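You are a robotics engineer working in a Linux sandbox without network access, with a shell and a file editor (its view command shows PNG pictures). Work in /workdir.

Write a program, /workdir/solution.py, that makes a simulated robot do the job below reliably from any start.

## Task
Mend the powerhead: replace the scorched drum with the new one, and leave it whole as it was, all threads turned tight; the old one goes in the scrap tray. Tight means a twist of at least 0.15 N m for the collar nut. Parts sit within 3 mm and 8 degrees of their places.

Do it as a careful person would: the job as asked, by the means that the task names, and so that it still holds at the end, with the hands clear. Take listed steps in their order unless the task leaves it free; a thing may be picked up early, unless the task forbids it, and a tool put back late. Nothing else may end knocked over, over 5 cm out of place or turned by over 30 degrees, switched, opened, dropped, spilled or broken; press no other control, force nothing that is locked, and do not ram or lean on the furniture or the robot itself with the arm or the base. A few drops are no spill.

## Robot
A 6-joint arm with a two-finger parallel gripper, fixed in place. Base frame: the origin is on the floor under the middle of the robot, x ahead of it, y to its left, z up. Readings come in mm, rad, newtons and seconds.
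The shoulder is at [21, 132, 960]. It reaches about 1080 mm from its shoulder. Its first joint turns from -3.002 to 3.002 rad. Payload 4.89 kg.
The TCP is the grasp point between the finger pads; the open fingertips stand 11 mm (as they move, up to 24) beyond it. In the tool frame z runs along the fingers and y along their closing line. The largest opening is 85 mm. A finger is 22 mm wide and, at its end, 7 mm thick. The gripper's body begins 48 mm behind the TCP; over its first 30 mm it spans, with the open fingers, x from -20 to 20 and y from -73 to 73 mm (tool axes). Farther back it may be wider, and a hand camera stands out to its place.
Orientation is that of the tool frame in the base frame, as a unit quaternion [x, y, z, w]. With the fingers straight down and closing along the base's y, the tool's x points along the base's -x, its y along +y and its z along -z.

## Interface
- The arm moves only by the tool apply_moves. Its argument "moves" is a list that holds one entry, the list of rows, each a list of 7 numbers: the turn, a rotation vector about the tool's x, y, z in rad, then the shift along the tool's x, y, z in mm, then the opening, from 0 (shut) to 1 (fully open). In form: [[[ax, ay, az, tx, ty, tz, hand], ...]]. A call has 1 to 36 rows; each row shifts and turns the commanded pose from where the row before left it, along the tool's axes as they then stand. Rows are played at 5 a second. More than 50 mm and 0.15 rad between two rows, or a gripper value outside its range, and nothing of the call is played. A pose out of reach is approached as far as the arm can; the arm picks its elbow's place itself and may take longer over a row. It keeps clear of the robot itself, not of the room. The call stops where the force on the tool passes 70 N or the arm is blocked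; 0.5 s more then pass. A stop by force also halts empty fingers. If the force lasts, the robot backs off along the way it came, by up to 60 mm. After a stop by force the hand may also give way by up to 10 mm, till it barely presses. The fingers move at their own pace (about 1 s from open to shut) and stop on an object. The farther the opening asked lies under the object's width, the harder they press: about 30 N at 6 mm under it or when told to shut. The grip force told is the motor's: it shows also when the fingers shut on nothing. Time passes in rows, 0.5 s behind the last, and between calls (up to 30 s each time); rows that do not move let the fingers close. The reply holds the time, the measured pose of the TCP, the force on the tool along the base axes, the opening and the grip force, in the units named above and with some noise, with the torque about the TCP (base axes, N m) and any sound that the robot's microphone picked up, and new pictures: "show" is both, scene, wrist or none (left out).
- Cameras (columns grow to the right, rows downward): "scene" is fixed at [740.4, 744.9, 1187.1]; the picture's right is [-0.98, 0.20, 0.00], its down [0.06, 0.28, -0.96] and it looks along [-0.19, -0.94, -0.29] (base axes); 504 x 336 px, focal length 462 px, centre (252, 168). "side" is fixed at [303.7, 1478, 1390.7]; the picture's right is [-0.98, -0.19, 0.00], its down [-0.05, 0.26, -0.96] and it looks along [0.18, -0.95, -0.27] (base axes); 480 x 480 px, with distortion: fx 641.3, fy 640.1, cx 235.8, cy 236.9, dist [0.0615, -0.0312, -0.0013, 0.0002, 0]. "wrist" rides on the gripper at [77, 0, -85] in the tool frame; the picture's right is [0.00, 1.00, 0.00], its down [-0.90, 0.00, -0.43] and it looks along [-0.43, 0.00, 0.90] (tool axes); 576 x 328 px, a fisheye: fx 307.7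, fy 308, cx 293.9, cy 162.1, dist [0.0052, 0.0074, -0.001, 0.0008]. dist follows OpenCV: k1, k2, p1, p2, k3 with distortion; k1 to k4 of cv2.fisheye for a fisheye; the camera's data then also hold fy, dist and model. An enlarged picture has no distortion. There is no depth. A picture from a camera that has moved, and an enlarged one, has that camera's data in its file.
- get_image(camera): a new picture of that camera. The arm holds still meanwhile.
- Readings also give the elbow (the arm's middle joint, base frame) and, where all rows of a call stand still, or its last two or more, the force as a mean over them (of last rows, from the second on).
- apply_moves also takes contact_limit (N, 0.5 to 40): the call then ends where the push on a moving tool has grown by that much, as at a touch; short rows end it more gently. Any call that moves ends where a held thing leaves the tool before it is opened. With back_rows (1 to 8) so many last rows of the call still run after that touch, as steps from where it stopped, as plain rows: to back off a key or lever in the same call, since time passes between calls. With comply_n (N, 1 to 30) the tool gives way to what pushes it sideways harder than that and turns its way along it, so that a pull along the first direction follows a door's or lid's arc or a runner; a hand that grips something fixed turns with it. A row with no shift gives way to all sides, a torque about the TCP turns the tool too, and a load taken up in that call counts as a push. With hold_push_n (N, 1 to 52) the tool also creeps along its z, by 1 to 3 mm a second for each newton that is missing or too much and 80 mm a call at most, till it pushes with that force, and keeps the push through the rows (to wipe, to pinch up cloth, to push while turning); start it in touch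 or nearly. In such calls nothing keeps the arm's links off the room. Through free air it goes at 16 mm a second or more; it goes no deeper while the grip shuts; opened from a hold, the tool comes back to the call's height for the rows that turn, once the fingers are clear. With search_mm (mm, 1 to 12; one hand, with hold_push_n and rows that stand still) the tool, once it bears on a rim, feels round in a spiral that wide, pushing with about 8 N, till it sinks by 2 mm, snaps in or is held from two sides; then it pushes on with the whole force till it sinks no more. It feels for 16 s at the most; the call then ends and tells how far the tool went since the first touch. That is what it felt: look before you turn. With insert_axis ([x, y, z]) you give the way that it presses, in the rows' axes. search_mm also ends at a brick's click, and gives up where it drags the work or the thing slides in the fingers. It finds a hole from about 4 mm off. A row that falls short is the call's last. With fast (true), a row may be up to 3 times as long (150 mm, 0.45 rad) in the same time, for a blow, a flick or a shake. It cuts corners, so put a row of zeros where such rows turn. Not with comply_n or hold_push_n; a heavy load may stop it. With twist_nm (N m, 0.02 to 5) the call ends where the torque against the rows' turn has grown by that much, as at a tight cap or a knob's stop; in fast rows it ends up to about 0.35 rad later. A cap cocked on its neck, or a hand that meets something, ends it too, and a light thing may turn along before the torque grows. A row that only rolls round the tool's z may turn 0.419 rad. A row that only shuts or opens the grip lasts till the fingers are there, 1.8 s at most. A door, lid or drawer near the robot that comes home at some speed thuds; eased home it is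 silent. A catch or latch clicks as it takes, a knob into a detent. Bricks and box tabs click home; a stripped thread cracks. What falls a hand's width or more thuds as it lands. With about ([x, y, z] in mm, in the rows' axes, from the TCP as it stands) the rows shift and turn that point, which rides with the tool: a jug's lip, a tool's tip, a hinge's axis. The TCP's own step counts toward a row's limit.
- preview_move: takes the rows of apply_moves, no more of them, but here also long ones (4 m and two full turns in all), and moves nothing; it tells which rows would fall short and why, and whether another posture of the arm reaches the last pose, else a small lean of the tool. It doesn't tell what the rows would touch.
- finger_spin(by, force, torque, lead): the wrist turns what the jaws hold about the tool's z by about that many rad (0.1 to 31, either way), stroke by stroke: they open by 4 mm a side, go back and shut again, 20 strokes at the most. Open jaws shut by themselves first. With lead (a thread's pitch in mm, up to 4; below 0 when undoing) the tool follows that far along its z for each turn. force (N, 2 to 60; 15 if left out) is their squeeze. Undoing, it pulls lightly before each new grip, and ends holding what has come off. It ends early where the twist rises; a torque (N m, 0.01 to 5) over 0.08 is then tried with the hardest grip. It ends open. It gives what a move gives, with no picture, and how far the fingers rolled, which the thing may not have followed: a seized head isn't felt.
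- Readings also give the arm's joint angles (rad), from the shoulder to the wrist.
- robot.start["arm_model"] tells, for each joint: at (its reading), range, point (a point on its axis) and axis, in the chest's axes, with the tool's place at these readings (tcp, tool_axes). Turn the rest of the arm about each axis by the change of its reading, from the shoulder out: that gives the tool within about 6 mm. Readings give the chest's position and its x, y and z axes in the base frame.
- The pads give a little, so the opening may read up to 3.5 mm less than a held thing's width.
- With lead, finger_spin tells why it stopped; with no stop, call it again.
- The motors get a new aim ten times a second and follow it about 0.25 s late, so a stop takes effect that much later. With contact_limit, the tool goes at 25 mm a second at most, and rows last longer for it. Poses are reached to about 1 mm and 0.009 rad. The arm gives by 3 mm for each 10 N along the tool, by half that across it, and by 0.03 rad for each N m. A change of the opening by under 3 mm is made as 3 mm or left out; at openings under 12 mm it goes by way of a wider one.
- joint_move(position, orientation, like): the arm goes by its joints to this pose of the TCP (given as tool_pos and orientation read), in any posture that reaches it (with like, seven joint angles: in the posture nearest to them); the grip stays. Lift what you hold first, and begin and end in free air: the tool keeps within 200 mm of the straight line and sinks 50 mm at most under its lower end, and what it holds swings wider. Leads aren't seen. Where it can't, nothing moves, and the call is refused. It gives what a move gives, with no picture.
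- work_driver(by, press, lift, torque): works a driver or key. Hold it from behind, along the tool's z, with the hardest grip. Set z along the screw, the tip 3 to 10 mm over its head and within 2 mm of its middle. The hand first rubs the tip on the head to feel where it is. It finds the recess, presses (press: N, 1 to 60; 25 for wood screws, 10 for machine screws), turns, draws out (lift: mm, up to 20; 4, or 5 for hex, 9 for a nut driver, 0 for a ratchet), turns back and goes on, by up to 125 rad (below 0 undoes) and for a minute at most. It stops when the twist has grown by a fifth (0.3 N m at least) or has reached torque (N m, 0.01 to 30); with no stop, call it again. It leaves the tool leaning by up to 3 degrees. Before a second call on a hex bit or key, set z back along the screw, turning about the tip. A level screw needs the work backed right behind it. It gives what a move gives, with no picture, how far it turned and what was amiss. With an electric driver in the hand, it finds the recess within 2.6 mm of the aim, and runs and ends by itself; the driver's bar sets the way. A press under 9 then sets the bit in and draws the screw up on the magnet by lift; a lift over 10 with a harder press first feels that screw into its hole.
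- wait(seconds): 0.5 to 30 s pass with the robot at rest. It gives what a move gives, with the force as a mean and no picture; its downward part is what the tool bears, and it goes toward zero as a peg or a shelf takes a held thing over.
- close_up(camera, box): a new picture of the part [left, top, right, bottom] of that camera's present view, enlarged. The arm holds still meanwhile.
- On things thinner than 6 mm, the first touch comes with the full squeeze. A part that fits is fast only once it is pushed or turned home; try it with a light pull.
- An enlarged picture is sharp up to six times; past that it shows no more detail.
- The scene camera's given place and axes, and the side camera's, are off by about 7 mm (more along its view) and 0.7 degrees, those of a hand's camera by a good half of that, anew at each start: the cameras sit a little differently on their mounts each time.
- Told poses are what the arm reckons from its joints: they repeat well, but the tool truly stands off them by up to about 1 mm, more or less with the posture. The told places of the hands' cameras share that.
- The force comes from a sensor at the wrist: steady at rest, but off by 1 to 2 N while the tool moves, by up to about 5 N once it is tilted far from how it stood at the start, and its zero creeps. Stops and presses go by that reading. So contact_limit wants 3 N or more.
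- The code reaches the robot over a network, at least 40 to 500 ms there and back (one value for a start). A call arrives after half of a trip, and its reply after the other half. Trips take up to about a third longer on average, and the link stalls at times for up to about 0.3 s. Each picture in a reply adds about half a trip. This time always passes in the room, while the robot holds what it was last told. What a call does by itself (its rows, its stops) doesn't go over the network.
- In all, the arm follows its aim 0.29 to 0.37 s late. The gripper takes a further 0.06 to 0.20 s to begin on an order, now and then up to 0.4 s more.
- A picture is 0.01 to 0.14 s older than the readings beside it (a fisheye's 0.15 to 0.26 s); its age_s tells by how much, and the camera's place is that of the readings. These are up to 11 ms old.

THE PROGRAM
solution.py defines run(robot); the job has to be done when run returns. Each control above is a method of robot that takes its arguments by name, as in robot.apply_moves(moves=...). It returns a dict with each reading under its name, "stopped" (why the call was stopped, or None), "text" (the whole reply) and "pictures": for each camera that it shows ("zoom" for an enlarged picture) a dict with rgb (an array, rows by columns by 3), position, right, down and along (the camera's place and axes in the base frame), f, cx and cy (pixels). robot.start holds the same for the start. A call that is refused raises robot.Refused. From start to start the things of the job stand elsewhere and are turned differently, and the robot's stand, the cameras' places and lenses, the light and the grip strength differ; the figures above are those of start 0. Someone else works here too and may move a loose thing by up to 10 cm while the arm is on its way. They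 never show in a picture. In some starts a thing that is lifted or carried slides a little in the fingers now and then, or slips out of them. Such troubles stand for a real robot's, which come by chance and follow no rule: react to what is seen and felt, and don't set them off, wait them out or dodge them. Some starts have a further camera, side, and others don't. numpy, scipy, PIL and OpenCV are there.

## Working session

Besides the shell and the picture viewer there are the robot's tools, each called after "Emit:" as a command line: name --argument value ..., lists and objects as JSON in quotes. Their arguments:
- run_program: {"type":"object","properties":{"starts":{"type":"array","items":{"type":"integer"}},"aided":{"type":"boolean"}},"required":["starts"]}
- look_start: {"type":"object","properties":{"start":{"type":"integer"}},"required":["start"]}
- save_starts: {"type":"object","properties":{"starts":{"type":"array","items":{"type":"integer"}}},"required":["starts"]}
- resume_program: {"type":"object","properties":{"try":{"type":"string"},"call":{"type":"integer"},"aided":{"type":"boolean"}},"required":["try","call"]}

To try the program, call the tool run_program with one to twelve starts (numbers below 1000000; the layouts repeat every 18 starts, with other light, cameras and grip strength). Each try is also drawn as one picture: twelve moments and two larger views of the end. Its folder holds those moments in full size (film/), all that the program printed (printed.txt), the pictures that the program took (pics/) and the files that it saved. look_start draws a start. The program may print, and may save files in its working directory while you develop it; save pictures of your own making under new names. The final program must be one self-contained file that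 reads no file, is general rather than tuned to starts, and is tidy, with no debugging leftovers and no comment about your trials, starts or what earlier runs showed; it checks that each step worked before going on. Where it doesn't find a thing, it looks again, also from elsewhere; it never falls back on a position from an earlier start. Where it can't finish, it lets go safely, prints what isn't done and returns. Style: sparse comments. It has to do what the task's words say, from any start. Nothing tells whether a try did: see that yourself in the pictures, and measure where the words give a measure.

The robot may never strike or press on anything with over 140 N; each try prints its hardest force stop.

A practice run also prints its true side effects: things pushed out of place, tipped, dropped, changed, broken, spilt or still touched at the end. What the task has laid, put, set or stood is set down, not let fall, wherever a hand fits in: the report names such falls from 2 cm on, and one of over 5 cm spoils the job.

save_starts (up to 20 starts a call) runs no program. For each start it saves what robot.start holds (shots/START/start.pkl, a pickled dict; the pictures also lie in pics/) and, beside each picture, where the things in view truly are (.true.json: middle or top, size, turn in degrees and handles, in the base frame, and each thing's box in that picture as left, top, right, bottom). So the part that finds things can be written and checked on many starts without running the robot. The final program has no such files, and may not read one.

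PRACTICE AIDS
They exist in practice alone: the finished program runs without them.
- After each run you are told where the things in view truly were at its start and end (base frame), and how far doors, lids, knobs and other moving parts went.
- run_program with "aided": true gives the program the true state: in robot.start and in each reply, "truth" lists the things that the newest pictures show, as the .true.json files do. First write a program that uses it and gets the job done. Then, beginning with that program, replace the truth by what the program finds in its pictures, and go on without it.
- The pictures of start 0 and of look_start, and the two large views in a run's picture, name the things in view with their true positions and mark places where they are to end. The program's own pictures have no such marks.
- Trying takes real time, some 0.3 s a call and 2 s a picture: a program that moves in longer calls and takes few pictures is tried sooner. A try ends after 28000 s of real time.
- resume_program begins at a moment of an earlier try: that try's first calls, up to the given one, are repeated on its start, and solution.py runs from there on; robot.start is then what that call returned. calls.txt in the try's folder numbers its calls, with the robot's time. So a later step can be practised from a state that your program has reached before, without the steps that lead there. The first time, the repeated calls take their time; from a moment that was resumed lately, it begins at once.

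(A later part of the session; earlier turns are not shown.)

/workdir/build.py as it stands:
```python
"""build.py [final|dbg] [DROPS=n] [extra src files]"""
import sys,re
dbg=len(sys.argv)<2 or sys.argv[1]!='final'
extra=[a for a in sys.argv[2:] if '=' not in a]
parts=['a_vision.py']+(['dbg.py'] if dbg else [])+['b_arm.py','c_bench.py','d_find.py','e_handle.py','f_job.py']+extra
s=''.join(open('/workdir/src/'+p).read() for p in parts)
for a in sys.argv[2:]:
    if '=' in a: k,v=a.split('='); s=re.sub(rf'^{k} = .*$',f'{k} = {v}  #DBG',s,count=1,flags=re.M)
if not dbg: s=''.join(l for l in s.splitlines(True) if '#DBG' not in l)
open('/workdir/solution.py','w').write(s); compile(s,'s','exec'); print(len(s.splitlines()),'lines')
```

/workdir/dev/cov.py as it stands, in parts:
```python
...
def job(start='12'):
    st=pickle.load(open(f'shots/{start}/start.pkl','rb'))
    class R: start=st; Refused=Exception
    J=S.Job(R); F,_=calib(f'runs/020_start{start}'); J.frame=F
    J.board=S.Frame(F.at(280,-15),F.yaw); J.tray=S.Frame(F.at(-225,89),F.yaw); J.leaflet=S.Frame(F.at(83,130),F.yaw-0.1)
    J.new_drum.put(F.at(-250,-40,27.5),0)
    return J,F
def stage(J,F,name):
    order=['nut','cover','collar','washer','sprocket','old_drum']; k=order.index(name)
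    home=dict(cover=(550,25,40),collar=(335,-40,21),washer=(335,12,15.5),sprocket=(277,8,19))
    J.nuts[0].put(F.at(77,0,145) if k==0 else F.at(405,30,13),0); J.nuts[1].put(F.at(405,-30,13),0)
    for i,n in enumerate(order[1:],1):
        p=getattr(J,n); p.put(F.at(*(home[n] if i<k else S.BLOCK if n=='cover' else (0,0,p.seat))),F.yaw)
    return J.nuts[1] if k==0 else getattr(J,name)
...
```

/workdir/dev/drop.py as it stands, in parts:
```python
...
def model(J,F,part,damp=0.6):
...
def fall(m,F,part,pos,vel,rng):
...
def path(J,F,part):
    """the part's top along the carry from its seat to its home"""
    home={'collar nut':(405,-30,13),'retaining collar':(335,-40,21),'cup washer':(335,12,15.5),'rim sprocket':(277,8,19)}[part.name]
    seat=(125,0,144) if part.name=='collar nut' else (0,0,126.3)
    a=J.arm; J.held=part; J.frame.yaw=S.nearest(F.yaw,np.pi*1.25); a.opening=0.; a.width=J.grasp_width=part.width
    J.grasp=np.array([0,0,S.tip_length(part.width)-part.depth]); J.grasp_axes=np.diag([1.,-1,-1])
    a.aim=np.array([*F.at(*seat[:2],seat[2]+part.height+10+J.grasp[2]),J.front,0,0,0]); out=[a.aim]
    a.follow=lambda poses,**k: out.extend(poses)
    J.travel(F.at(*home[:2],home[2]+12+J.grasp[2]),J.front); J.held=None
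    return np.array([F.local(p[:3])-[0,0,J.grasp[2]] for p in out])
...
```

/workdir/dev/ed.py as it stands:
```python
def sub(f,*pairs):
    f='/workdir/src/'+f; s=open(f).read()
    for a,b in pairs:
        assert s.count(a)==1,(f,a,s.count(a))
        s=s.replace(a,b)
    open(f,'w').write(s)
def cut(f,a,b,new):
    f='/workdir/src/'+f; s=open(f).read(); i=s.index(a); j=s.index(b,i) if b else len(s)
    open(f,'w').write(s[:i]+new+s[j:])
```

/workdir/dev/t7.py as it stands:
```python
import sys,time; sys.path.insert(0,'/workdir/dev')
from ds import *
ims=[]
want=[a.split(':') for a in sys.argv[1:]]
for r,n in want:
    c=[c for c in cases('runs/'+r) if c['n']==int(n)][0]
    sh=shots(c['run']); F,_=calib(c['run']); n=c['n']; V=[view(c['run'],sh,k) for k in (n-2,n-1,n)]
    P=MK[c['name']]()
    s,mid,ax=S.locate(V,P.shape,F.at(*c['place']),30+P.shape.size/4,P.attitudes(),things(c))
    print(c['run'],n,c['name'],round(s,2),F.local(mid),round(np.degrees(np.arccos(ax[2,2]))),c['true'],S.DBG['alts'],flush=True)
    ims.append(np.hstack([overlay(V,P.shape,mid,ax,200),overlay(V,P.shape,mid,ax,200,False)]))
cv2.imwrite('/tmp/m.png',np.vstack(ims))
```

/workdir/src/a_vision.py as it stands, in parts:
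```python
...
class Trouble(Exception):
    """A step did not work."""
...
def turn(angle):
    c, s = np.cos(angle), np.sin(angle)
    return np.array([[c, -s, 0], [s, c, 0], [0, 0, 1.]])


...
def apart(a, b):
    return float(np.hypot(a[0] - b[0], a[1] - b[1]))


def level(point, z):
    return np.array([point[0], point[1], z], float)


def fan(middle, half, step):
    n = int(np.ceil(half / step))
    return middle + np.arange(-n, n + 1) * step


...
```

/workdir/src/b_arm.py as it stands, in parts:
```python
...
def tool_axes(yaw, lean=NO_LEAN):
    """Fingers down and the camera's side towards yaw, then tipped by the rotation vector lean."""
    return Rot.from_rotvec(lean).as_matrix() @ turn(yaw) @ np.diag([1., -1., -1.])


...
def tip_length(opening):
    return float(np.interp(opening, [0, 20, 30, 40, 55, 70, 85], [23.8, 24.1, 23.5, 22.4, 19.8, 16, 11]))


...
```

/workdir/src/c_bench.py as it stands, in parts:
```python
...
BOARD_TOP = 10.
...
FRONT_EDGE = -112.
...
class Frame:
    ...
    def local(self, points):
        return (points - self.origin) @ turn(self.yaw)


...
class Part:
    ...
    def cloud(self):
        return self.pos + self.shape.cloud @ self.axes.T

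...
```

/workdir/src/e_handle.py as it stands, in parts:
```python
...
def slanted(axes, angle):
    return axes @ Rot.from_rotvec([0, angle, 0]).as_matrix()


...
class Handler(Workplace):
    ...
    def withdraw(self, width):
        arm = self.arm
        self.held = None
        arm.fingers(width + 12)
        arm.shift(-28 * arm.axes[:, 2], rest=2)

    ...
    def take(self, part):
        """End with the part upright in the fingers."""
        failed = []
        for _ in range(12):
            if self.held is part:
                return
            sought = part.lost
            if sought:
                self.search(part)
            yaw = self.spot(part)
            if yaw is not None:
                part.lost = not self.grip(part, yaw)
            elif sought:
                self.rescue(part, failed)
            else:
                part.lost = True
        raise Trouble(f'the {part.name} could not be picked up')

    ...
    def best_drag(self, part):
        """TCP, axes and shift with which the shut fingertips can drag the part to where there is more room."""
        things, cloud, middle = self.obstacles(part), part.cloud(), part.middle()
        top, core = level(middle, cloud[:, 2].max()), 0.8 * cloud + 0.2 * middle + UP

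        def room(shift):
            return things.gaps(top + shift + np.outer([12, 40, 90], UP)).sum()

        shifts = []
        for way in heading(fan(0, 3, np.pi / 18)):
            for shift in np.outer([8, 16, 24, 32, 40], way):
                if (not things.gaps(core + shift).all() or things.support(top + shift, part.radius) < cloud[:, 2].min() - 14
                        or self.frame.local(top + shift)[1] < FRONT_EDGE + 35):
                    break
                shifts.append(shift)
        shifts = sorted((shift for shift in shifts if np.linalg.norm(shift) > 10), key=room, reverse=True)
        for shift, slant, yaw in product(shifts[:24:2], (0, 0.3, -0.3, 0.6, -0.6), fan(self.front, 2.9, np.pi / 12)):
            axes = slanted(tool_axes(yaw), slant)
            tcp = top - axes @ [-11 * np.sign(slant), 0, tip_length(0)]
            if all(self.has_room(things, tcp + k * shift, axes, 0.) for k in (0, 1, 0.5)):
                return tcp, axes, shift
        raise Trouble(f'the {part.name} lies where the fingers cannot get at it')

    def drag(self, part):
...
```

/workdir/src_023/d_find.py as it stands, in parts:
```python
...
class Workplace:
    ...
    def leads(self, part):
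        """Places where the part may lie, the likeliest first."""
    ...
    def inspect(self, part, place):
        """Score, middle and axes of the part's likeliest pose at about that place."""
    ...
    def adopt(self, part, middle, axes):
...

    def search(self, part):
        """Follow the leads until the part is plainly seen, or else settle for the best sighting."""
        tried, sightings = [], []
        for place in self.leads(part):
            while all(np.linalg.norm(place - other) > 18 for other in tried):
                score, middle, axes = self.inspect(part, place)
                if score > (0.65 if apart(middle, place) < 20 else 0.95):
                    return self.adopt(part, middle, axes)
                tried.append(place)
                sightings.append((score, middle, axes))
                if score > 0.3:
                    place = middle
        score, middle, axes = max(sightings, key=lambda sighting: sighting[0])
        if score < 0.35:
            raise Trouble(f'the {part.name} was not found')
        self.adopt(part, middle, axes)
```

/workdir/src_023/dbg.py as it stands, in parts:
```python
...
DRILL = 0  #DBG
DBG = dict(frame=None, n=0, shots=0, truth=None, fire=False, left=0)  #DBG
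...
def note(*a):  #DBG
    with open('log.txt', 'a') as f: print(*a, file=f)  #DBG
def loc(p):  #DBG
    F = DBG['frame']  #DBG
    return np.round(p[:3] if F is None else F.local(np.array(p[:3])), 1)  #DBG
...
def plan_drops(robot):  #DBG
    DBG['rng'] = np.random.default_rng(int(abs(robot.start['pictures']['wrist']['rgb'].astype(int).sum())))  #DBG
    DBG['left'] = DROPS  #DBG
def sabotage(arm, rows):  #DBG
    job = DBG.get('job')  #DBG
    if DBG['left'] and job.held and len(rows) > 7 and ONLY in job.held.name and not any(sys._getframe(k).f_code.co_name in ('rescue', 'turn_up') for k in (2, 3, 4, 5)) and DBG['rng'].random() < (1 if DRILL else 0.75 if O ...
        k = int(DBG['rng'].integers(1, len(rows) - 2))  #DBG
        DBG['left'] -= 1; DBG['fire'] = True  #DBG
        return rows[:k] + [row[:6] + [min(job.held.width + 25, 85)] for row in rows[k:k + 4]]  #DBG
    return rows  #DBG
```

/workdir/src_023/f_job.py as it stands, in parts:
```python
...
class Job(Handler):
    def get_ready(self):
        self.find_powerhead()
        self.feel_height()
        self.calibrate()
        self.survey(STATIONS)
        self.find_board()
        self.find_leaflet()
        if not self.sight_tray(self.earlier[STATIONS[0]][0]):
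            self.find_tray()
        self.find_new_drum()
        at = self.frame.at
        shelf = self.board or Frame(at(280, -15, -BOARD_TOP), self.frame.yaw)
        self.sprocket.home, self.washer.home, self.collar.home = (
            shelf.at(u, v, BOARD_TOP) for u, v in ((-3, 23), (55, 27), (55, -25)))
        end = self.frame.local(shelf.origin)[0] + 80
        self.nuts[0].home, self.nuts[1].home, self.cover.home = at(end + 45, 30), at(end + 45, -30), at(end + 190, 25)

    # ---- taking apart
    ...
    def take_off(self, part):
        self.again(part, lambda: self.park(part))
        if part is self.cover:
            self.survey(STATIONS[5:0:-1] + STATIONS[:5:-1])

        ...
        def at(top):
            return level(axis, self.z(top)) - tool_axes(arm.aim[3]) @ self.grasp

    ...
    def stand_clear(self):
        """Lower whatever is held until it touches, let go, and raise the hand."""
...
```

```bash
cd /workdir && cat > dev/drop2.py <<'EOF'
import sys; sys.path.insert(0,'/workdir/dev')
from drop import *
def zone(l,tilt):
    u,v,z=l
    return 'crev' if z>80 and u<58 else 'top' if z>80 else 'rear' if v>58 and u<200 else 'front' if v<-60 and u<200 else 'gap' if 147<u<200 else 'ok'
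def one(a):
    name,v,low=a
    J,F=job(); part=stage(J,F,name); m=model(J,F,part,0.55); rng=np.random.default_rng(1); C={}
    h=part.height
    P=np.array([(0,0,136+h),(40,v,(118 if low else 156)+h),(168,v,(118 if low else 156)+h),(240 if not low else 215,v,30+h),(330,v,22+h)],float)
    if name=='nut': P=np.array([(100,0,154+h),(125,v,(135 if low else 156)+h),(168,v,(118 if low else 156)+h),(240 if not low else 215,v,30+h),(400,v,22+h)],float)
    s=np.r_[0,np.cumsum(np.linalg.norm(np.diff(P,axis=0),axis=1))]
    for k in range(500):
        t=rng.uniform(0,s[-1]); p,q=(np.array([np.interp(x,s,c) for c in P.T]) for x in (t,t+1))
        r=fall(m,F,part,p,(q-p)*175*rng.choice([-1,1]),rng)
        z='off' if r is None else zone(F.local(r[0]),0); C[z]=C.get(z,0)+1
    return a,{k:round(C.get(k,0)/5,1) for k in ('off','crev','top','rear','front','gap','ok')}
if __name__=='__main__':
    with Pool(2) as p:
        for r in p.imap(one,[(n,v,low) for n in ('collar','sprocket','nut') for v,low in ((-15,0),(0,0),(12,0),(25,0),(25,1))]): print(*r)
EOF
time python3 dev/drop2.py
```

```text
('collar', -15, 0) {'off': 6.8, 'crev': 11.2, 'top': 18.2, 'rear': 0.2, 'front': 2.4, 'gap': 25.2, 'ok': 36.0}
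('collar', 0, 0) {'off': 2.2, 'crev': 16.4, 'top': 13.0, 'rear': 0.4, 'front': 0.2, 'gap': 29.0, 'ok': 38.8}
('collar', 12, 0) {'off': 1.8, 'crev': 15.4, 'top': 15.4, 'rear': 2.0, 'front': 0.4, 'gap': 27.2, 'ok': 37.8}
('collar', 25, 0) {'off': 0.8, 'crev': 15.2, 'top': 18.2, 'rear': 2.4, 'front': 0.2, 'gap': 24.6, 'ok': 38.6}
('collar', 25, 1) {'off': 1.0, 'crev': 15.2, 'top': 21.0, 'rear': 0.4, 'front': 0.0, 'gap': 27.2, 'ok': 35.2}
('sprocket', -15, 0) {'off': 9.8, 'crev': 12.6, 'top': 9.8, 'rear': 0.0, 'front': 1.6, 'gap': 26.6, 'ok': 39.6}
('sprocket', 0, 0) {'off': 1.8, 'crev': 17.2, 'top': 11.6, 'rear': 0.4, 'front': 0.6, 'gap': 29.6, 'ok': 38.8}
('sprocket', 12, 0) {'off': 1.2, 'crev': 14.6, 'top': 14.8, 'rear': 1.6, 'front': 0.4, 'gap': 29.0, 'ok': 38.4}
('sprocket', 25, 0) {'off': 0.6, 'crev': 14.2, 'top': 20.4, 'rear': 1.6, 'front': 0.0, 'gap': 24.8, 'ok': 38.4}
('sprocket', 25, 1) {'off': 0.0, 'crev': 13.6, 'top': 22.6, 'rear': 0.0, 'front': 0.0, 'gap': 29.6, 'ok': 34.2}
('nut', -15, 0) {'off': 0.4, 'crev': 0.0, 'top': 10.2, 'rear': 0.2, 'front': 1.4, 'gap': 29.8, 'ok': 58.0}
('nut', 0, 0) {'off': 0.0, 'crev': 0.0, 'top': 6.0, 'rear': 0.2, 'front': 0.0, 'gap': 36.0, 'ok': 57.8}
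('nut', 12, 0) {'off': 0.2, 'crev': 0.0, 'top': 9.6, 'rear': 0.6, 'front': 0.0, 'gap': 32.2, 'ok': 57.4}
('nut', 25, 0) {'off': 0.0, 'crev': 0.0, 'top': 11.4, 'rear': 2.2, 'front': 0.0, 'gap': 27.8, 'ok': 58.6}
('nut', 25, 1) {'off': 0.4, 'crev': 0.0, 'top': 12.6, 'rear': 2.0, 'front': 0.0, 'gap': 28.8, 'ok': 56.2}
real	1m2.268s
user	2m1.469s
sys	0m0.120s
```

```bash
cd /workdir && python3 - <<'EOF'
import sys; sys.path.insert(0,'dev')
from ed import *
sub('f_job.py',("""        self.sprocket.home, self.washer.home, self.collar.home = (
            shelf.at(u, v, BOARD_TOP) for u, v in ((-3, 23), (55, 27), (55, -25)))
        end = self.frame.local(shelf.origin)[0] + 80
        self.nuts[0].home, self.nuts[1].home, self.cover.home = at(end + 45, 30), at(end + 45, -30), at(end + 190, 25)
""","""        self.sprocket.home, self.collar.home, self.nuts[0].home = (
            shelf.at(u, v, BOARD_TOP) for u, v in ((-3, 23), (55, 27), (55, -25)))
        end = self.frame.local(shelf.origin)[0] + 80
        self.washer.home, self.nuts[1].home, self.cover.home = at(end + 45, 35), at(end + 45, -25), at(end + 195, 25)
"""))
sub('d_find.py',("""    def search(self, part):
        \"\"\"Follow the leads until the part is plainly seen, or else settle for the best sighting.\"\"\"
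        tried, sightings = [], []
        for place in self.leads(part):
            while all(np.linalg.norm(place - other) > 18 for other in tried):
                score, middle, axes = self.inspect(part, place)
                if score > (0.65 if apart(middle, place) < 20 else 0.95):
                    return self.adopt(part, middle, axes)
""","""    def search(self, part, trust_last):
        \"\"\"Follow the leads until the part is plainly seen, or else settle for the best sighting.\"\"\"
        tried, sightings, last = [], [], part.middle()
        for place in self.leads(part):
            while self.frame.local(place)[1] > FRONT_EDGE and all(np.linalg.norm(place - other) > 18 for other in tried):
                score, middle, axes = self.inspect(part, place)
                expected = trust_last and np.linalg.norm(middle - last) < 20
                if score > (0.5 if expected else 0.65 if apart(middle, place) < 20 else 0.95):
                    return self.adopt(part, middle, axes)
"""),
("""        score, middle, axes = max(sightings, key=lambda sighting: sighting[0])
        if score < 0.35:
            raise Trouble(f'the {part.name} was not found')
        self.adopt(part, middle, axes)""","""        sightings = [(score - apart(middle, last) / 1500, middle, axes) for score, middle, axes in sightings if score > 0.35]
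        if not sightings:
            raise Trouble(f'the {part.name} was not found')
        self.adopt(part, *max(sightings, key=lambda sighting: sighting[0])[1:])"""))
sub('e_handle.py',("self.search(part)","self.search(part, trust_last=not failed)"))
sub('dbg.py',("k = int(DBG['rng'].integers(1, len(rows) - 2))","k = int(DBG['rng'].integers(int(len(rows) * (0.25 if DRILL else 0.1)), int(len(rows) * (0.7 if DRILL else 0.9))))"))
sub('z_drill.txt',("            if job.held: job.withdraw(job.arm.width)\n","            if job.held: job.withdraw(job.arm.width)\n            part.lost = False\n"))
EOF
sed -i "s/'retaining collar':(335,-40,21),'cup washer':(335,12,15.5)/'retaining collar':(335,12,21),'cup washer':(405,35,5.5)/" dev/drop.py
cat > src/z_drag.txt <<'EOF'


def run(robot):
    """practice: drag parked parts, plumb and leaning"""
    job = Job(robot)
    DBG['job'] = job; plan_drops(robot)
    job.get_ready()
    for part in (job.nuts[1], job.nuts[0], job.cover, job.collar, job.washer, job.sprocket):
        job.take_off(part)
        if part in (job.cover, job.nuts[0]): continue
        for slant, way in ((0, 1), (0.3, -1), (0.6, 1), (-0.6, -1)):
            def plan(part):
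                axes = slanted(tool_axes(job.front), slant)
                top = level(part.middle(), part.cloud()[:, 2].max())
                return top - axes @ [-11 * np.sign(slant), 0, tip_length(0)], axes, way * 16 * turn(job.frame.yaw)[:, 1 if abs(slant) == 0.6 and part is not job.sprocket else 0] * (-1 if part is job.collar else 1)
            job.best_drag = plan
            note('===== drag', part.name, slant, loc(part.middle()))
            job.drag(part)
            job.search(part, True)
        del job.best_drag
    job.stand_clear()
EOF
python3 build.py dbg z_drag.txt
```

```text
1766 lines
```

Emit:
run_program --starts '[0]' --aided true

```text
start 0: the program ran to its end; ended at 687 s after 344 calls; force stops 0; side effects: none; picture: runs/025_start0/film.png
truly, at the start (base frame, mm): new drum middle [746.0, -3.0, 734.0], turned 161.0 degrees; clutch cover middle [586.0, -241.0, 846.0], turned -135.0 degrees; collar nut middle [564.0, -263.0, 859.0], turned -135.0 degrees; collar nut middle [530.0, -297.0, 859.0], turned -135.0 degrees; scorched drum middle [619.0, -209.0, 821.0], turned -135.0 degrees; scrap tray top [841.0, -113.0, 724.0], turned -135.0 degrees
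truly, at the end (base frame, mm): new drum middle [746.0, -3.0, 734.0], turned 161.0 degrees; rim sprocket middle [429.0, -409.0, 734.0], turned -135.0 degrees; cup washer middle [340.0, -531.0, 723.0], turned -137.0 degrees; clutch cover middle [243.0, -616.0, 740.0], turned -135.0 degrees; retaining collar middle [341.0, -563.0, 725.0], turned 116.0 degrees; collar nut middle [354.0, -416.0, 736.0], turned 164.0 degrees; collar nut middle [302.0, -510.0, 726.0], turned 171.0 degrees; scorched drum middle [619.0, -209.0, 821.0], turned -135.0 degrees; scrap tray top [841.0, -113.0, 724.0], turned -135.0 degrees; clutch parts board middle [410.0, -396.0, 729.0], turned -135.0 degrees; clutch leaflet middle [730.0, -444.0, 853.0], turned -129.0 degrees
```

```bash
cd /workdir && grep -E "^===== drag|^nudge|^inspect|drag<" runs/025_start0/log.txt | grep -v "n=[12] \|\[4.0\]\|\[3.0\]" | sed 's/z\[.*//' | cut -c1-170
```

```text
===== drag collar nut 0 [405.1 -25.9   6.5]
nudge [405.1 -25.9  36.8] [421.1 -25.9  36.8] [134.86   0.    -0.     0.  ] [0.1 0.  3.4]
  [150] drag<run n=6 [15.0] p=[420.4 -25.2  36.9] d=[ 0.8 -0.2 -1.7] yaw=135 f=[1.9 1.4 5.2] tz=-0.04 w=0.0  
inspect collar nut 19 at [413.1 -25.9   6.5] s=1.40 c=0.99 [420.3 -26.    6.3] tilt 1 T[ 77.4   0.3 139.2] y-135 t0 
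===== drag collar nut 0.3 [420.3 -26.1   6.5]
nudge [420.3 -29.6  39. ] [404.3 -29.6  39. ] [134.86  12.18  12.13  -0.  ] [-0.9 -0.2  3.4]
  [173] drag<run n=6 [15.0] p=[404.4 -28.7  39. ] d=[-0.4  0.  -1.6] yaw=135 f=[-1.1 -1.3  3.1] tz=-0.07 w=0.0  
inspect collar nut 22 at [412.3 -26.1   6.5] s=1.44 c=0.99 [404.8 -26.    6.4] tilt 1 T[ 77.4   0.3 139.2] y-135 t0 
===== drag collar nut 0.6 [404.7 -26.1   6.5]
nudge [404.7 -21.7  38.9] [404.7  -5.7  38.9] [134.86  24.37  24.25  -0.  ] [-0.7  0.3  2.4]
  [197] drag<run n=6 [15.0] p=[405.3  -4.6  38. ] d=[ 0.   0.8 -0.7] yaw=135 f=[-2.  1.  3.] tz=-0.08 w=0.0  
inspect collar nut 25 at [404.7 -18.1   6.5] s=1.33 c=0.99 [436.5   5.9   6. ] tilt 1 T[ 77.4   0.3 139.2] y-135 t0 
===== drag collar nut -0.6 [436.5   5.8   6.5]
nudge [436.5   1.4  38.9] [436.5 -14.6  38.9] [134.86 -24.37 -24.25   0.  ] [ 0.7 -0.8  2.6]
  [223] drag<run n=6 [15.0] p=[437.2 -15.6  38.7] d=[-0.1 -0.5 -1.3] yaw=135 f=[ 2.3 -2.5  3.8] tz=0.03 w=0.0  
inspect collar nut 28 at [436.5  -2.2   6.5] s=1.43 c=0.98 [436.6 -10.2   6.5] tilt 1 T[ 77.4   0.3 139.2] y-135 t0 
===== drag retaining collar 0 [334.7  11.3  15.5]
nudge [334.7  11.3  44.8] [318.7  11.3  44.8] [134.86   0.    -0.     0.  ] [-0.7  0.   2.8]
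  [391] drag<run n=6 [15.0] p=[318.9  11.4  44.6] d=[-0.3  0.  -1.4] yaw=135 f=[-1.6 -1.9  5.9] tz=-0.03 w=0.0  
inspect retaining collar 44 at [326.7  11.3  15.2] s=1.16 c=0.98 [322.   12.2  14.9] tilt 2 T[322.1  12.2  15.2] y-135 t0 
===== drag retaining collar 0.3 [321.9  12.1  15.5]
nudge [321.9   8.6  47. ] [337.9   8.6  47. ] [134.86  12.18  12.13  -0.  ] [-0.7  0.7  3.5]
  [411] drag<run n=6 [15.0] p=[337.3   9.1  45.8] d=[ 1.   0.4 -1.4] yaw=135 f=[2.1 2.1 5.5] tz=-0.05 w=0.0  
inspect retaining collar 47 at [329.9  12.1  15.2] s=1.06 c=0.99 [336.4  12.   15.3] tilt 2 T[336.9  12.9  15.2] y-135 t0 
===== drag retaining collar 0.6 [336.3  11.9  15.5]
nudge [336.3  16.3  46.9] [336.3   0.3  46.9] [134.86  24.37  24.25  -0.  ] [-0.6  0.5  3.2]
  [431] drag<run n=6 [15.0] p=[336.9   1.4  45. ] d=[-0.1  0.4 -0.1] yaw=135 f=[-0.2  0.4  0.2] tz=-0.01 w=0.0  
inspect retaining collar 50 at [336.3   3.9  15.2] s=0.02 c=0.91 [333.5 -39.2  16.9] tilt 6 T[423.1  37.1   8.2] y53 t90 
inspect retaining collar 54 at [423.8  38.4   5.2] s=0.67 c=0.96 [422.8  37.1   8.4] tilt 91 T[423.1  37.1   8.2] y53 t90 
===== drag retaining collar -0.6 [422.8  37.1   8.4]
nudge [422.8  32.7  43.2] [422.8  48.7  43.2] [134.86 -24.37 -24.25   0.  ] [ 1.  -0.6  2.1]
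  [466] drag<run n=6 [15.0] p=[422.7  47.8  41.1] d=[-0.1  0.4 -0.1] yaw=135 f=[ 1.6 -0.7  0.8] tz=-0.03 w=0.0  
inspect retaining collar 57 at [422.8  45.1   5.2] s=1.23 c=0.98 [421.6  46.8   5.1] tilt 1 T[421.7  47.    5.2] y117 t180 
===== drag cup washer 0 [404.3  36.    2.8]
nudge [404.3  36.   29.3] [420.3  36.   29.3] [134.86   0.    -0.     0.  ] [0.  1.4 4.8]
  [505] drag<run n=6 [15.0] p=[420.6  36.4  33.8] d=[ 0.2 -0.2 -0.9] yaw=135 f=[1.2 0.9 3.9] tz=-0.01 w=0.0  
inspect cup washer 62 at [412.3  36.    2.8] s=1.66 c=0.94 [420.3  40.2   7.5] tilt 24 T[421.   40.7   8.2] y-142 t24 
===== drag cup washer 0.3 [420.3  40.2   7.5]
nudge [420.3  36.7  42. ] [404.3  36.7  42. ] [134.86  12.18  12.13  -0.  ] [-0.5  0.1  0.4]
  [527] drag<run n=6 [15.0] p=[404.6  36.8  32.6] d=[-0.3 -0.1 -0.1] yaw=135 f=[-0.6 -0.4  0.2] tz=-0.05 w=0.0  
inspect cup washer 65 at [412.3  40.2   7.5] s=1.55 c=0.94 [421.   40.1   8.1] tilt 24 T[421.   40.7   8.2] y-141 t24 
===== drag cup washer 0.6 [421.   40.1   8.1]
nudge [421.   44.5  42.5] [421.   60.5  42.5] [134.86  24.37  24.25  -0.  ] [-0.6  0.6  0.2]
  [547] drag<run n=6 [15.0] p=[421.2  60.5  32.5] d=[-0.2  0.   0.5] yaw=135 f=[-0.9  0.8  0. ] tz=-0.05 w=0.0  
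inspect cup washer 68 at [421.   48.1   7.6] s=1.39 c=0.94 [425.2  44.2   2.3] tilt 3 T[425.9  44.2   3.2] y-136 t0 
===== drag cup washer -0.6 [425.1  44.1   2.8]
nudge [425.1  39.8  31.4] [425.1  23.8  31.4] [134.86 -24.37 -24.25   0.  ] [ 1.  -0.6  2.1]
  [568] drag<run n=6 [15.0] p=[425.2  24.5  27.2] d=[ 0.3 -1.4 -1.5] yaw=135 f=[ 1.8 -2.4  3.5] tz=0.01 w=0.0  
inspect cup washer 71 at [425.1  36.1   2.8] s=1.36 c=0.94 [424.9  32.    2.7] tilt 2 T[425.3  32.2   3.2] y-137 t0 
===== drag rim sprocket 0 [276.7   7.   14.5]
nudge [276.7   7.   42.8] [292.7   7.   42.8] [134.86   0.    -0.     0.  ] [-0.3  0.1  3.3]
  [608] drag<run n=6 [15.0] p=[292.3   7.3  42.7] d=[ 0.4 -0.2 -1.7] yaw=135 f=[2.1 1.  4.6] tz=-0.04 w=0.0  
inspect rim sprocket 76 at [284.7   7.   14.5] s=1.46 c=0.99 [292.1   7.1  13.8] tilt 1 T[292.4   7.8  14.2] y-135 t0 
===== drag rim sprocket 0.3 [292.2   7.1  14.5]
nudge [292.2   3.6  45. ] [276.2   3.6  45. ] [134.86  12.18  12.13  -0.  ] [-0.4  0.2  3.1]
  [631] drag<run n=6 [15.0] p=[276.9   4.5  41.4] d=[-0.4 -0.6 -1.4] yaw=135 f=[-2.3 -0.9  5.6] tz=-0.04 w=0.0  
inspect rim sprocket 79 at [284.2   7.1  14.5] s=1.43 c=0.99 [275.9   7.8  13.9] tilt 1 T[276.8   7.8  14.2] y-135 t0 
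===== drag rim sprocket 0.6 [276.    7.8  14.5]
nudge [276.   12.1  44.9] [292.   12.1  44.9] [134.86  24.37  24.25  -0.  ] [ 0.4 -0.7  5.5]
  [653] drag<run n=6 [15.0] p=[291.7  12.4  37.2] d=[ 0.3 -0.3 -1.8] yaw=135 f=[1.2 2.1 5.7] tz=-0.06 w=0.0  
inspect rim sprocket 82 at [284.    7.8  14.5] s=1.44 c=0.99 [291.4   7.   14.2] tilt 0 T[291.7   7.1  14.2] y-135 t0 
===== drag rim sprocket -0.6 [291.4   7.   14.5]
nudge [291.4   2.6  44.9] [275.4   2.6  44.9] [134.86 -24.37 -24.25   0.  ] [ 0.3 -0.3  3.8]
  [675] drag<run n=6 [15.0] p=[276.1   2.9  36.7] d=[-0.7 -0.3 -1.3] yaw=135 f=[-1.  -2.4  3.5] tz=0.01 w=0.0  
inspect rim sprocket 85 at [283.4   7.   14.5] s=1.47 c=0.99 [275.1   8.1  14.5] tilt 1 T[276.1   8.5  14.2] y-135 t0 
```

```bash
cd /workdir && python3 - <<'EOF'
import sys; sys.path.insert(0,'dev')
from ed import *
sub('e_handle.py',("""        for shift, slant, yaw in product(shifts[:24:2], (0, 0.3, -0.3, 0.6, -0.6), fan(self.front, 2.9, np.pi / 12)):
            axes = slanted(tool_axes(yaw), slant)
            tcp = top - axes @ [-11 * np.sign(slant), 0, tip_length(0)]
""","""        for lean, shift, side, yaw in product((0, 0.2, 0.35, 0.5), shifts[:24:2], (1, -1), fan(self.front, 2.9, np.pi / 12)):
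            axes = slanted(tool_axes(yaw), side * lean)
            tcp = top - axes @ [-11 * side * (lean > 0), 0, tip_length(0)]
"""))
EOF
python3 build.py dbg z_drill.txt DRILL=2
```

```text
1780 lines
```

Emit:
run_program --starts '[1,3,10,13]' --aided true

```text
start 1: the program ran to its end; ended at 1508 s after 668 calls; force stops 0; side effects: none; picture: runs/026_start1/film.png
truly, at the start (base frame, mm): new drum middle [741.0, -234.0, 734.0], turned 43.0 degrees; clutch cover middle [586.0, -453.0, 846.0], turned -135.0 degrees; collar nut middle [564.0, -475.0, 859.0], turned -135.0 degrees; collar nut middle [531.0, -509.0, 859.0], turned -135.0 degrees; scorched drum middle [619.0, -420.0, 821.0], turned -135.0 degrees; scrap tray top [842.0, -325.0, 724.0], turned -135.0 degrees; clutch parts board middle [410.0, -608.0, 729.0], turned -135.0 degrees
truly, at the end (base frame, mm): new drum middle [741.0, -234.0, 734.0], turned 43.0 degrees; rim sprocket middle [428.0, -622.0, 734.0], turned 45.0 degrees; cup washer middle [358.0, -732.0, 723.0], turned -77.0 degrees; clutch cover middle [244.0, -832.0, 740.0], turned -135.0 degrees; retaining collar middle [389.0, -666.0, 735.0], turned -69.0 degrees; collar nut middle [352.0, -630.0, 736.0], turned -15.0 degrees; collar nut middle [315.0, -690.0, 726.0], turned 105.0 degrees; scorched drum middle [619.0, -420.0, 821.0], turned -135.0 degrees; scrap tray top [842.0, -325.0, 724.0], turned -135.0 degrees; clutch parts board middle [408.0, -608.0, 729.0], turned -135.0 degrees; clutch leaflet middle [834.0, -604.0, 853.0], turned -136.0 degrees

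start 3: the program ran to its end; ended at 1501 s after 749 calls; force stops 0; side effects: none; picture: runs/026_start3/film.png
truly, at the start (base frame, mm): new drum middle [699.0, -153.0, 734.0], turned 22.0 degrees; rim sprocket middle [619.0, -350.0, 829.0], turned -135.0 degrees; clutch cover middle [586.0, -382.0, 846.0], turned -135.0 degrees; collar nut middle [564.0, -404.0, 859.0], turned -135.0 degrees; collar nut middle [531.0, -438.0, 859.0], turned -135.0 degrees; scorched drum middle [619.0, -350.0, 821.0], turned -135.0 degrees; scrap tray top [834.0, -217.0, 724.0], turned -52.0 degrees
truly, at the end (base frame, mm): new drum middle [699.0, -153.0, 734.0], turned 22.0 degrees; rim sprocket middle [428.0, -550.0, 739.0], turned 166.0 degrees; cup washer middle [428.0, -565.0, 733.0], turned 151.0 degrees; clutch cover middle [242.0, -760.0, 740.0], turned -135.0 degrees; retaining collar middle [390.0, -596.0, 735.0], turned -9.0 degrees; collar nut middle [353.0, -558.0, 736.0], turned 45.0 degrees; collar nut middle [314.0, -619.0, 726.0], turned 164.0 degrees; scorched drum middle [619.0, -350.0, 821.0], turned -135.0 degrees; scrap tray top [834.0, -217.0, 724.0], turned -52.0 degrees; clutch parts board middle [410.0, -537.0, 729.0], turned -135.0 degrees; clutch leaflet middle [723.0, -516.0, 853.0], turned -134.0 degrees

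start 10: the program ran to its end; ended at 2067 s after 969 calls; force stops 0; side effects: none; picture: runs/026_start10/film.png
truly, at the start (base frame, mm): new drum middle [715.0, -130.0, 734.0], turned -179.0 degrees; clutch cover middle [586.0, -312.0, 846.0], turned -135.0 degrees; collar nut middle [564.0, -334.0, 859.0], turned -135.0 degrees; collar nut middle [530.0, -367.0, 859.0], turned -135.0 degrees; scorched drum middle [619.0, -279.0, 821.0], turned -135.0 degrees; scrap tray top [842.0, -184.0, 724.0], turned -135.0 degrees; clutch parts board middle [410.0, -467.0, 729.0], turned -135.0 degrees
truly, at the end (base frame, mm): new drum middle [715.0, -130.0, 734.0], turned -179.0 degrees; rim sprocket middle [431.0, -481.0, 740.0], turned 103.0 degrees; cup washer middle [421.0, -478.0, 733.0], turned 101.0 degrees; clutch cover middle [246.0, -692.0, 740.0], turned -135.0 degrees; retaining collar middle [391.0, -524.0, 735.0], turned 10.0 degrees; collar nut middle [354.0, -488.0, 736.0], turned -135.0 degrees; collar nut middle [317.0, -549.0, 726.0], turned 106.0 degrees; scorched drum middle [619.0, -279.0, 821.0], turned -142.0 degrees; scrap tray top [842.0, -184.0, 724.0], turned -135.0 degrees; clutch parts board middle [410.0, -467.0, 729.0], turned -135.0 degrees; clutch leaflet middle [720.0, -516.0, 853.0], turned -146.0 degrees

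start 13: the program ran to its end; ended at 1212 s after 586 calls; force stops 0; side effects: none; picture: runs/026_start13/film.png
truly, at the start (base frame, mm): new drum middle [786.0, -270.0, 734.0], turned -129.0 degrees; rim sprocket middle [654.0, -456.0, 829.0], turned -135.0 degrees; clutch cover middle [622.0, -488.0, 846.0], turned -135.0 degrees; collar nut middle [600.0, -510.0, 859.0], turned -135.0 degrees; collar nut middle [566.0, -544.0, 859.0], turned -135.0 degrees; scorched drum middle [654.0, -456.0, 821.0], turned -135.0 degrees; scrap tray top [877.0, -360.0, 724.0], turned -135.0 degrees
truly, at the end (base frame, mm): new drum middle [786.0, -270.0, 734.0], turned -129.0 degrees; rim sprocket middle [463.0, -657.0, 734.0], turned -135.0 degrees; cup washer middle [459.0, -525.0, 723.0], turned -9.0 degrees; clutch cover middle [276.0, -869.0, 740.0], turned -135.0 degrees; retaining collar middle [425.0, -701.0, 735.0], turned -69.0 degrees; collar nut middle [388.0, -664.0, 736.0], turned 105.0 degrees; collar nut middle [350.0, -725.0, 726.0], turned -135.0 degrees; scorched drum middle [654.0, -456.0, 821.0], turned -135.0 degrees; scrap tray top [877.0, -360.0, 724.0], turned -135.0 degrees; clutch parts board middle [445.0, -643.0, 729.0], turned -135.0 degrees; clutch leaflet middle [864.0, -649.0, 853.0], turned -136.0 degrees
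```

```bash
cd /workdir; python3 dev/dr.py 026 1 3 10 13 | cut -c1-420
```

```text
##### 1
L30 drill collar nut 0  RETRY(ed out of the fingers [311.2 -18.9 56.8] ) insp#19(294,-23,16 t178/180 e0 s0.95) R-135 U90/-45 FAIL(toppled 0.0) R75 U0/45 .........insp#57(306,1,16 t2/0 e1 s1.13) RECOVERED 
L172 drill collar nut 1  RETRY(ed out of the fingers [230.1 -9.6 108.4] ) ..insp#71(282,-13,16 t1/0 e1 s1.15) RECOVERED 
L216 drill collar nut 0  RETRY(ed out of the fingers [253.2 -29.1 78.3] ) insp#78(243,-39,19 t158/160 e1 s0.80) R135 U90/45 RECOVERED 
L287 drill collar nut 1  RETRY(ed out of the fingers [218.4 -21.8 128.8] ) .insp#89(406,-25,6 t1/0 e0 s1.08) insp#92(266,-30,16 t2/0 e1 s1.18) RECOVERED 
L332 drill clutch cover 0  RETRY(ed out of the fingers [319.7 14.3 89.4] ) insp#99(269,8,28 t6/5 e0 s0.79) insp#102(269,8,27 t5/5 e1 s0.94) R0 U0/0 RECOVERED 
L394 drill retaining collar 0  RETRY(ed out of the fingers [227.3 7.3 96.1] ) .insp#120(200,53,8 t89/90 e0 s0.71) R-90 U0/-45 insp#123(204,60,5 t1/0 e0 s1.19) RECOVERED 
L456 drill retaining collar 1  RETRY(ed out of the fingers [96.7 3.3 186.3] ) .insp#134(250,6,18 t38/36 e1 s0.84) R0 U0/0 RECOVERED 
L513 drill cup washer 0  RETRY(ed out of the fingers [238.2 20.9 73.1] ) insp#141(201,17,13 t7/0 e0 s1.01) R0 U0/0 RECOVERED 
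L569 drill cup washer 1  RETRY(ed out of the fingers [143.2 13.5 180.1] ) .insp#152(182,19,2 t3/0 e1 s1.40) NOGRIP NUDGE insp#155(191,52,2 t4/0 e1 s1.31) RECOVERED 
L623 drill rim sprocket 0  RETRY(ed out of the fingers [231.4 5.3 101.1] ) insp#162(192,4,10 t22/22 e1 s0.91) insp#165(192,4,10 t22/22 e1 s1.16) R-30 U0/-30 RECOVERED 
L675 drill rim sprocket 1  RETRY(ed out of the fingers [184.6 5.5 178.6] ) insp#172(187,6,9 t18/18 e1 s1.14) R-30 U0/-30 RECOVERED 
##### 3
L30 drill collar nut 0  RETRY(ed out of the fingers [253.7 -12.8 75.5] ) .insp#23(183,-52,6 t1/0 e0 s1.28) R-14 U0/-14 RECOVERED 
L98 drill collar nut 1  RETRY(ed out of the fingers [171.3 -4.1 182.5] ) .insp#34(226,-9,25 t1/0 e1 s1.03) RECOVERED 
L139 drill collar nut 0  RETRY(ed out of the fingers [218. -21.7 129.7] ) .insp#45(405,-24,6 t1/0 e0 s1.26) insp#48(268,-43,20 t100/100 e1 s0.70) R-60 U0/-45 RECOVERED 
L207 drill collar nut 1  RETRY(ed out of the fingers [123.6 -8.6 183. ] ) .insp#59(405,-24,6 t1/0 e0 s1.08) insp#62(194,-15,12 t48/46 e1 s0.71) R-60 U0/-45 FAIL(fingers 0.0) .insp#69(406,-25,7 t1/0 e1 s1.14) insp#72(181,-41,10 t102/101 e1 s0.73) R0 U0/0 insp#75(283,-3,20 t101/101 e1 s0.74) R-45 U0/-45 RECOVERED 
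L313 drill clutch cover 0  RETRY(ed out of the fingers [295.3 12.7 90. ] ) insp#82(266,11,28 t6/5 e1 s0.83) insp#85(267,10,27 t6/5 e1 s0.98) R0 U0/0 RECOVERED 
L370 drill retaining collar 0  RETRY(ed out of the fingers [263.2 9.4 58.2] ) .insp#103(174,34,9 t85/90 e1 s0.58) .......insp#128(174,33,8 t89/90 e0 s0.55) R-45 U0/-45 RECOVERED 
L516 drill retaining collar 1  RETRY(ed out of the fingers [144.1 4.8 185.6] ) .insp#175(185,6,5 t2/0 e1 s1.25) RETRY(ed out of the fingers [230.7 8.4 59.2] ) insp#180(205,6,15 t2/0 e0 s1.04) R0 U0/0 RECOVERED 
L590 drill cup washer 0  RETRY(ed out of the fingers [202.3 17.6 146.5] ) .insp#191(109,34,108 t178/177 e1 s0.88) R180 U180/0 insp#194(284,17,13 t172/180 e1 s0.84) NOGRIP STOP the cup washer lies where the fingers cannot get at it 
L639 drill rim sprocket 0  RETRY(ed out of the fingers [197.4 5.9 159.9] ) .insp#203(259,0,19 t14/167 e1 s1.14) R0 U0/0 RECOVERED 
L697 drill rim sprocket 1  insp#208(276,8,19 t16/164 e0 s1.36) R0 U0/0 RETRY(ed out of the fingers [166.5 26.2 179.4] ) .insp#217(227,38,15 t39/140 e0 s0.97) R-30 U0/-30 RECOVERED 
##### 10
L30 drill collar nut 0  RETRY(ed out of the fingers [288.1 -15.3 60.2] ) .insp#23(230,-10,25 t1/0 e1 s0.88) RECOVERED 
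L79 drill collar nut 1  RETRY(ed out of the fingers [217.9 -7.9 128.3] ) insp#30(258,-10,17 t2/0 e1 s0.55) insp#33(258,-11,16 t1/0 e0 s1.08) RECOVERED 
L116 drill collar nut 0  RETRY(ed out of the fingers [229. -25.6 113.6] ) insp#40(184,-17,7 t2/0 e1 s0.60) insp#43(185,-17,7 t1/0 e1 s1.20) R-15 U0/-15 RECOVERED 
L179 drill collar nut 1  RETRY(ed out of the fingers [124.2 -7.3 183.2] ) .insp#54(404,-24,7 t2/0 e1 s1.04) insp#57(180,-16,6 t178/180 e1 s0.74) R-135 U90/-45 FAIL(toppled 0.0) insp#60(290,-8,21 t101/101 e0 s0.68) R-75 U0/-45 insp#63(300,-0,17 t1/0 e1 s0.91) RECOVERED 
L263 drill clutch cover 0  RETRY(ed out of the fingers [392.3 18.8 84.9] ) insp#70(298,12,30 t2/1 e1 s0.68) insp#73(299,13,29 t2/1 e1 s0.90) RECOVERED 
L307 drill retaining collar 0  RETRY(ed out of the fingers [168.6 5.7 186.1] ) .insp#91(42,30,90 t2/180 e1 s0.81) NOGRIP NUDGE insp#94(42,21,90 t2/180 e1 s0.76) NOGRIP NUDGE NOGRIP NUDGE .insp#100(41,12,90 t2/180 e0 s0.67) NOGRIP NUDGE insp#103(43,12,90 t1/180 e0 s0.73) NOGRIP NUDGE insp#106(43,15,90 t2/180 e0 s0.75) NOGRIP NUDGE insp#109(43,21,90 t2/180 e0 s0.69) NOGRIP NUDGE insp#112(43,16,90 t2/None e-1 s0.68) NOG
L518 drill retaining collar 1  RETRY(ed out of the fingers [179.9 5.3 164.9] ) .insp#160(233,9,23 t17/161 e0 s0.58) R0 U0/0 RECOVERED 
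L633 drill cup washer 0  RETRY(ed out of the fingers [238.2 19. 74.1] ) .insp#211(177,15,13 t21/147 e2 s0.68) R14 FAIL(missed 0.0) insp#214(178,28,13 t21/149 e3 s0.58) insp#218(178,28,12 t16/149 e2 s0.79) R0 FAIL(missed 0.0) insp#221(179,30,13 t22/149 e4 s0.51) R0 FAIL(missed 0.0) insp#232(181,39,2 t175/180 e1 s0.82) NOGRIP NUDGE insp#235(184,42,3 t180/180 e0 s1.03) R180 U180/0 insp#238(279,0,13 t178/180 e1 s0.85) R1
L866 drill rim sprocket 0  RETRY(ed out of the fingers [196.3 4.6 160. ] ) .insp#265(98,16,111 t1/180 e1 s0.91) R0 U0/0 RECOVERED 
L920 drill rim sprocket 1  insp#270(276,8,20 t19/161 e1 s1.06) R0 U0/0 RETRY(ed out of the fingers [214.1 34.6 126. ] ) .insp#279(274,45,11 t21/159 e1 s0.99) R0 U0/0 RECOVERED 
##### 13
L30 drill collar nut 0  RETRY(ed out of the fingers [242.7 -10.5 90.7] ) insp#19(204,-6,16 t1/0 e0 s0.99) R0 U0/0 RECOVERED 
L95 drill collar nut 1  RETRY(ed out of the fingers [206.6 -7. 148. ] ) .insp#30(257,-17,20 t101/101 e1 s0.76) R-60 U0/-45 RECOVERED 
L159 drill collar nut 0  RETRY(ed out of the fingers [229.8 -25.1 113.1] ) .insp#41(406,-25,6 t1/0 e0 s1.18) insp#44(186,-41,6 t1/0 e1 s1.29) R-15 U0/-15 RETRY(ed out of the fingers [335.9 -40.2 50.4] ) insp#49(332,-39,16 t2/0 e0 s1.05) RECOVERED 
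L245 drill collar nut 1  RETRY(ed out of the fingers [123.3 -6.4 182.9] ) .insp#60(406,-24,6 t1/0 e0 s1.29) insp#63(201,-19,16 t2/0 e1 s1.24) RECOVERED 
L293 drill clutch cover 0  RETRY(ed out of the fingers [270.4 12.8 90.5] ) insp#70(251,9,30 t2/2 e1 s0.85) insp#73(252,8,31 t2/2 e2 s0.94) RECOVERED 
L344 drill retaining collar 0  RETRY(ed out of the fingers [191.3 6. 142.6] ) .insp#92(113,5,110 t3/0 e1 s0.75) R0 U0/0 RECOVERED 
L401 drill retaining collar 1  RETRY(ed out of the fingers [143.4 5.2 186.2] ) .insp#104(177,7,5 t2/0 e1 s1.21) R0 U0/0 RECOVERED 
L455 drill cup washer 0  RETRY(ed out of the fingers [191.1 16.9 160.8] ) .insp#115(106,10,108 t11/0 e1 s1.06) RETRY(ed out of the fingers [197.5 17. 143.1] ) .insp#124(177,-52,12 t19/147 e1 s0.78) R0 FAIL(fingers 0.0) insp#127(189,-86,2 t177/180 e1 s1.12) NOGRIP STOP the cup washer lies where the fingers cannot get at it 
L524 drill rim sprocket 0  RETRY(ed out of the fingers [219.8 5.9 120. ] ) insp#132(181,5,11 t24/25 e1 s0.78) insp#135(181,5,11 t25/25 e1 s0.94) R15 U0/15 RECOVERED 
L578 drill rim sprocket 1  RETRY(ed out of the fingers [45.9 0.8 181.2] ) ..insp#149(218,-78,10 t19/20 e0 s1.34) R0 U0/0 RECOVERED 
```

```bash
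cd /workdir && python3 dev/dr.py 026 10 | grep -E "^L(307|633)" | cut -c380-1300; grep -E "^nudge|drag<.*15.0" runs/026_start10/log.txt | cut -c1-170 | head -24;  python3 dev/t7.py 026_start10:211 026_start10:214 026_start13:124 026_start3:194 026_start13:127 026_start10:103 | cut -c1-200
```

```text
 insp#112(43,16,90 t2/None e-1 s0.68) NOGRIP NUDGE insp#115(42,19,90 t1/180 e0 s0.91) NOGRIP NUDGE ........insp#148(473,85,6 t1/180 e1 s1.05) R14 U0/14 RECOVERED 
0 insp#238(279,0,13 t178/180 e1 s0.85) R180 U180/0 insp#241(280,-0,13 t179/180 e1 s0.84) NOGRIP NUDGE insp#244(286,27,13 t178/180 e1 s0.94) R180 U180/0 insp#247(280,-0,13 t178/180 e0 s0.89) R180 U180/0 insp#250(280,0,13 t175/180 e1 s0.91) R180 U180/0 insp#253(281,1,13 t177/180 e1 s0.90) R180 U180/0 insp#256(279,-0,13 t178/180 e0 s0.89) R180 U180/0 STOP the cup washer could not be picked up 
nudge [ 42.9  27.8 122.1] [ 44.3  11.9 122.1] [150.22   9.96  17.41  -0.  ] [0.3 1.  3. ]
  [754] drag<rescue n=6 [15.0] p=[ 44.   13.9 121.9] d=[ 0.1 -1.8 -3.2] yaw=150 f=[ 3.  -0.5  6.8] tz=0.04 w=0.0  
nudge [ 41.4  22.3 122.2] [ 42.8   6.3 122.2] [150.22  14.23  24.87  -0.  ] [-0.2  1.3  3.9]
  [783] drag<rescue n=6 [15.0] p=[ 42.7   8.6 122. ] d=[-0.3 -1.3 -3.2] yaw=150 f=[ 2.6 -2.5  8.5] tz=0.1 w=0.0  
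nudge [ 42.5   9.5 122.1] [ 44.   25.5 122.1] [150.22   9.96  17.41  -0.  ] [-0.1  0.5  2.2]
  [810] drag<rescue n=6 [15.0] p=[ 43.5  26.7 121.4] d=[ 0.  -0.9  0.2] yaw=150 f=[0.2 1.4 0. ] tz=0.07 w=0.0  
nudge [ 41.7   9.7 122.1] [ 37.6  25.1 122.1] [150.22   9.96  17.41  -0.  ] [-1.6 -1.6  2.4]
  [836] drag<rescue n=6 [15.0] p=[ 37.5  26.1 120.6] d=[0.5 0.4 0.2] yaw=150 f=[0.2 1.3 0.1] tz=0.07 w=0.0  
nudge [ 43.1   9.8 122.1] [ 41.8  25.7 122.1] [150.22   9.96  17.41  -0.  ] [0.4 0.3 1.9]
  [863] drag<rescue n=6 [15.0] p=[ 41.6  26.9 120.2] d=[ 0.1 -0.2 -0.9] yaw=150 f=[0.8 1.5 3.8] tz=0.07 w=0.0  
nudge [ 44.9   9.4 121.5] [ 43.5  25.4 121.5] [150.22   5.69   9.95  -0.  ] [-0.7  1.3  4.1]
  [890] drag<rescue n=6 [15.0] p=[ 43.5  26.4 121. ] d=[-0.2 -0.6 -2.2] yaw=150 f=[0.8 1.1 6.1] tz=0.03 w=0.0  
nudge [ 42.9  22.5 122.2] [ 44.2   6.5 122.2] [150.22  14.23  24.87  -0.  ] [0.9 1.7 2.9]
  [918] drag<rescue n=6 [15.0] p=[ 43.6  15.3 120.7] d=[ 0.8 -8.  -1.5] yaw=150 f=[-0.3  2.6  3.5] tz=0.13 w=0.0 stopped in row 5: the force on the tool changed  
nudge [ 44.9  10.  121.5] [ 38.2  24.5 121.5] [150.22   5.69   9.95  -0.  ] [0.  1.4 4.2]
  [945] drag<rescue n=6 [15.0] p=[ 42.8  14.2 120.4] d=[-4.3 10.4 -1.8] yaw=150 f=[0.2 0.4 0.2] tz=0.03 w=0.0 stopped in row 4: the force on the tool changed  
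nudge [ 41.8  20.9 122.2] [ 43.2   5.  122.2] [150.22  14.23  24.87  -0.  ] [0.4 1.6 4.3]
  [974] drag<rescue n=6 [15.0] p=[ 43.9   6.9 120.2] d=[-0.8 -1.3 -1.5] yaw=150 f=[ 1.9 -2.5  5. ] tz=0.09 w=0.0  
nudge [181.3  38.9  30.3] [209.7  67.1  30.3] [30.22  0.   -0.    0.  ] [0.9 1.6 2.1]
  [1579] drag<rescue n=14 [15.0] p=[188.4  45.5  30.1] d=[21.2 21.3 -1.7] yaw=30 f=[1.  0.5 1.3] tz=0.02 w=0.0 stopped in row 5: the force on the tool changed  
nudge [279.5  -0.1  39.5] [290.   38.5  39.5] [-44.78   0.    -0.     0.  ] [0.4 1.5 2.3]
  [1687] drag<rescue n=14 [15.0] p=[289.2  38.3  39.8] d=[ 1.5  0.1 -1.3] yaw=-45 f=[-0.8  2.5  6. ] tz=0.01 w=0.0  
runs/026_start10 211 cup washer 0.68 [177.   15.   12.9] 21 (array([175.9,  15.7,  11.1]), 147) [(np.float64(0.68), 21)]
runs/026_start10 214 cup washer 0.58 [178.   28.2  12.7] 20 (array([177.4,  28.4,  10.1]), 149) [(np.float64(0.58), 20)]
runs/026_start13 124 cup washer 0.76 [176.6 -52.3  12. ] 20 (array([175.6, -52.1,  10.9]), 147) [(np.float64(0.76), 20)]
runs/026_start3 194 cup washer 0.89 [284.3  17.2  12.7] 179 (array([284. ,  17.9,  13.1]), 180) [(np.float64(0.89), 179), (np.float64(0.62), 9)]
runs/026_start13 127 cup washer 1.13 [188.9 -85.9   1.7] 177 (array([188.4, -86.1,   2.9]), 180) [(np.float64(1.13), 177), (np.float64(0.84), 3)]
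runs/026_start10 103 retaining collar 0.74 [42.6 11.9 90.3] 1 (array([43. , 12. , 90.1]), 180) [(np.float64(0.74), 1)]
```

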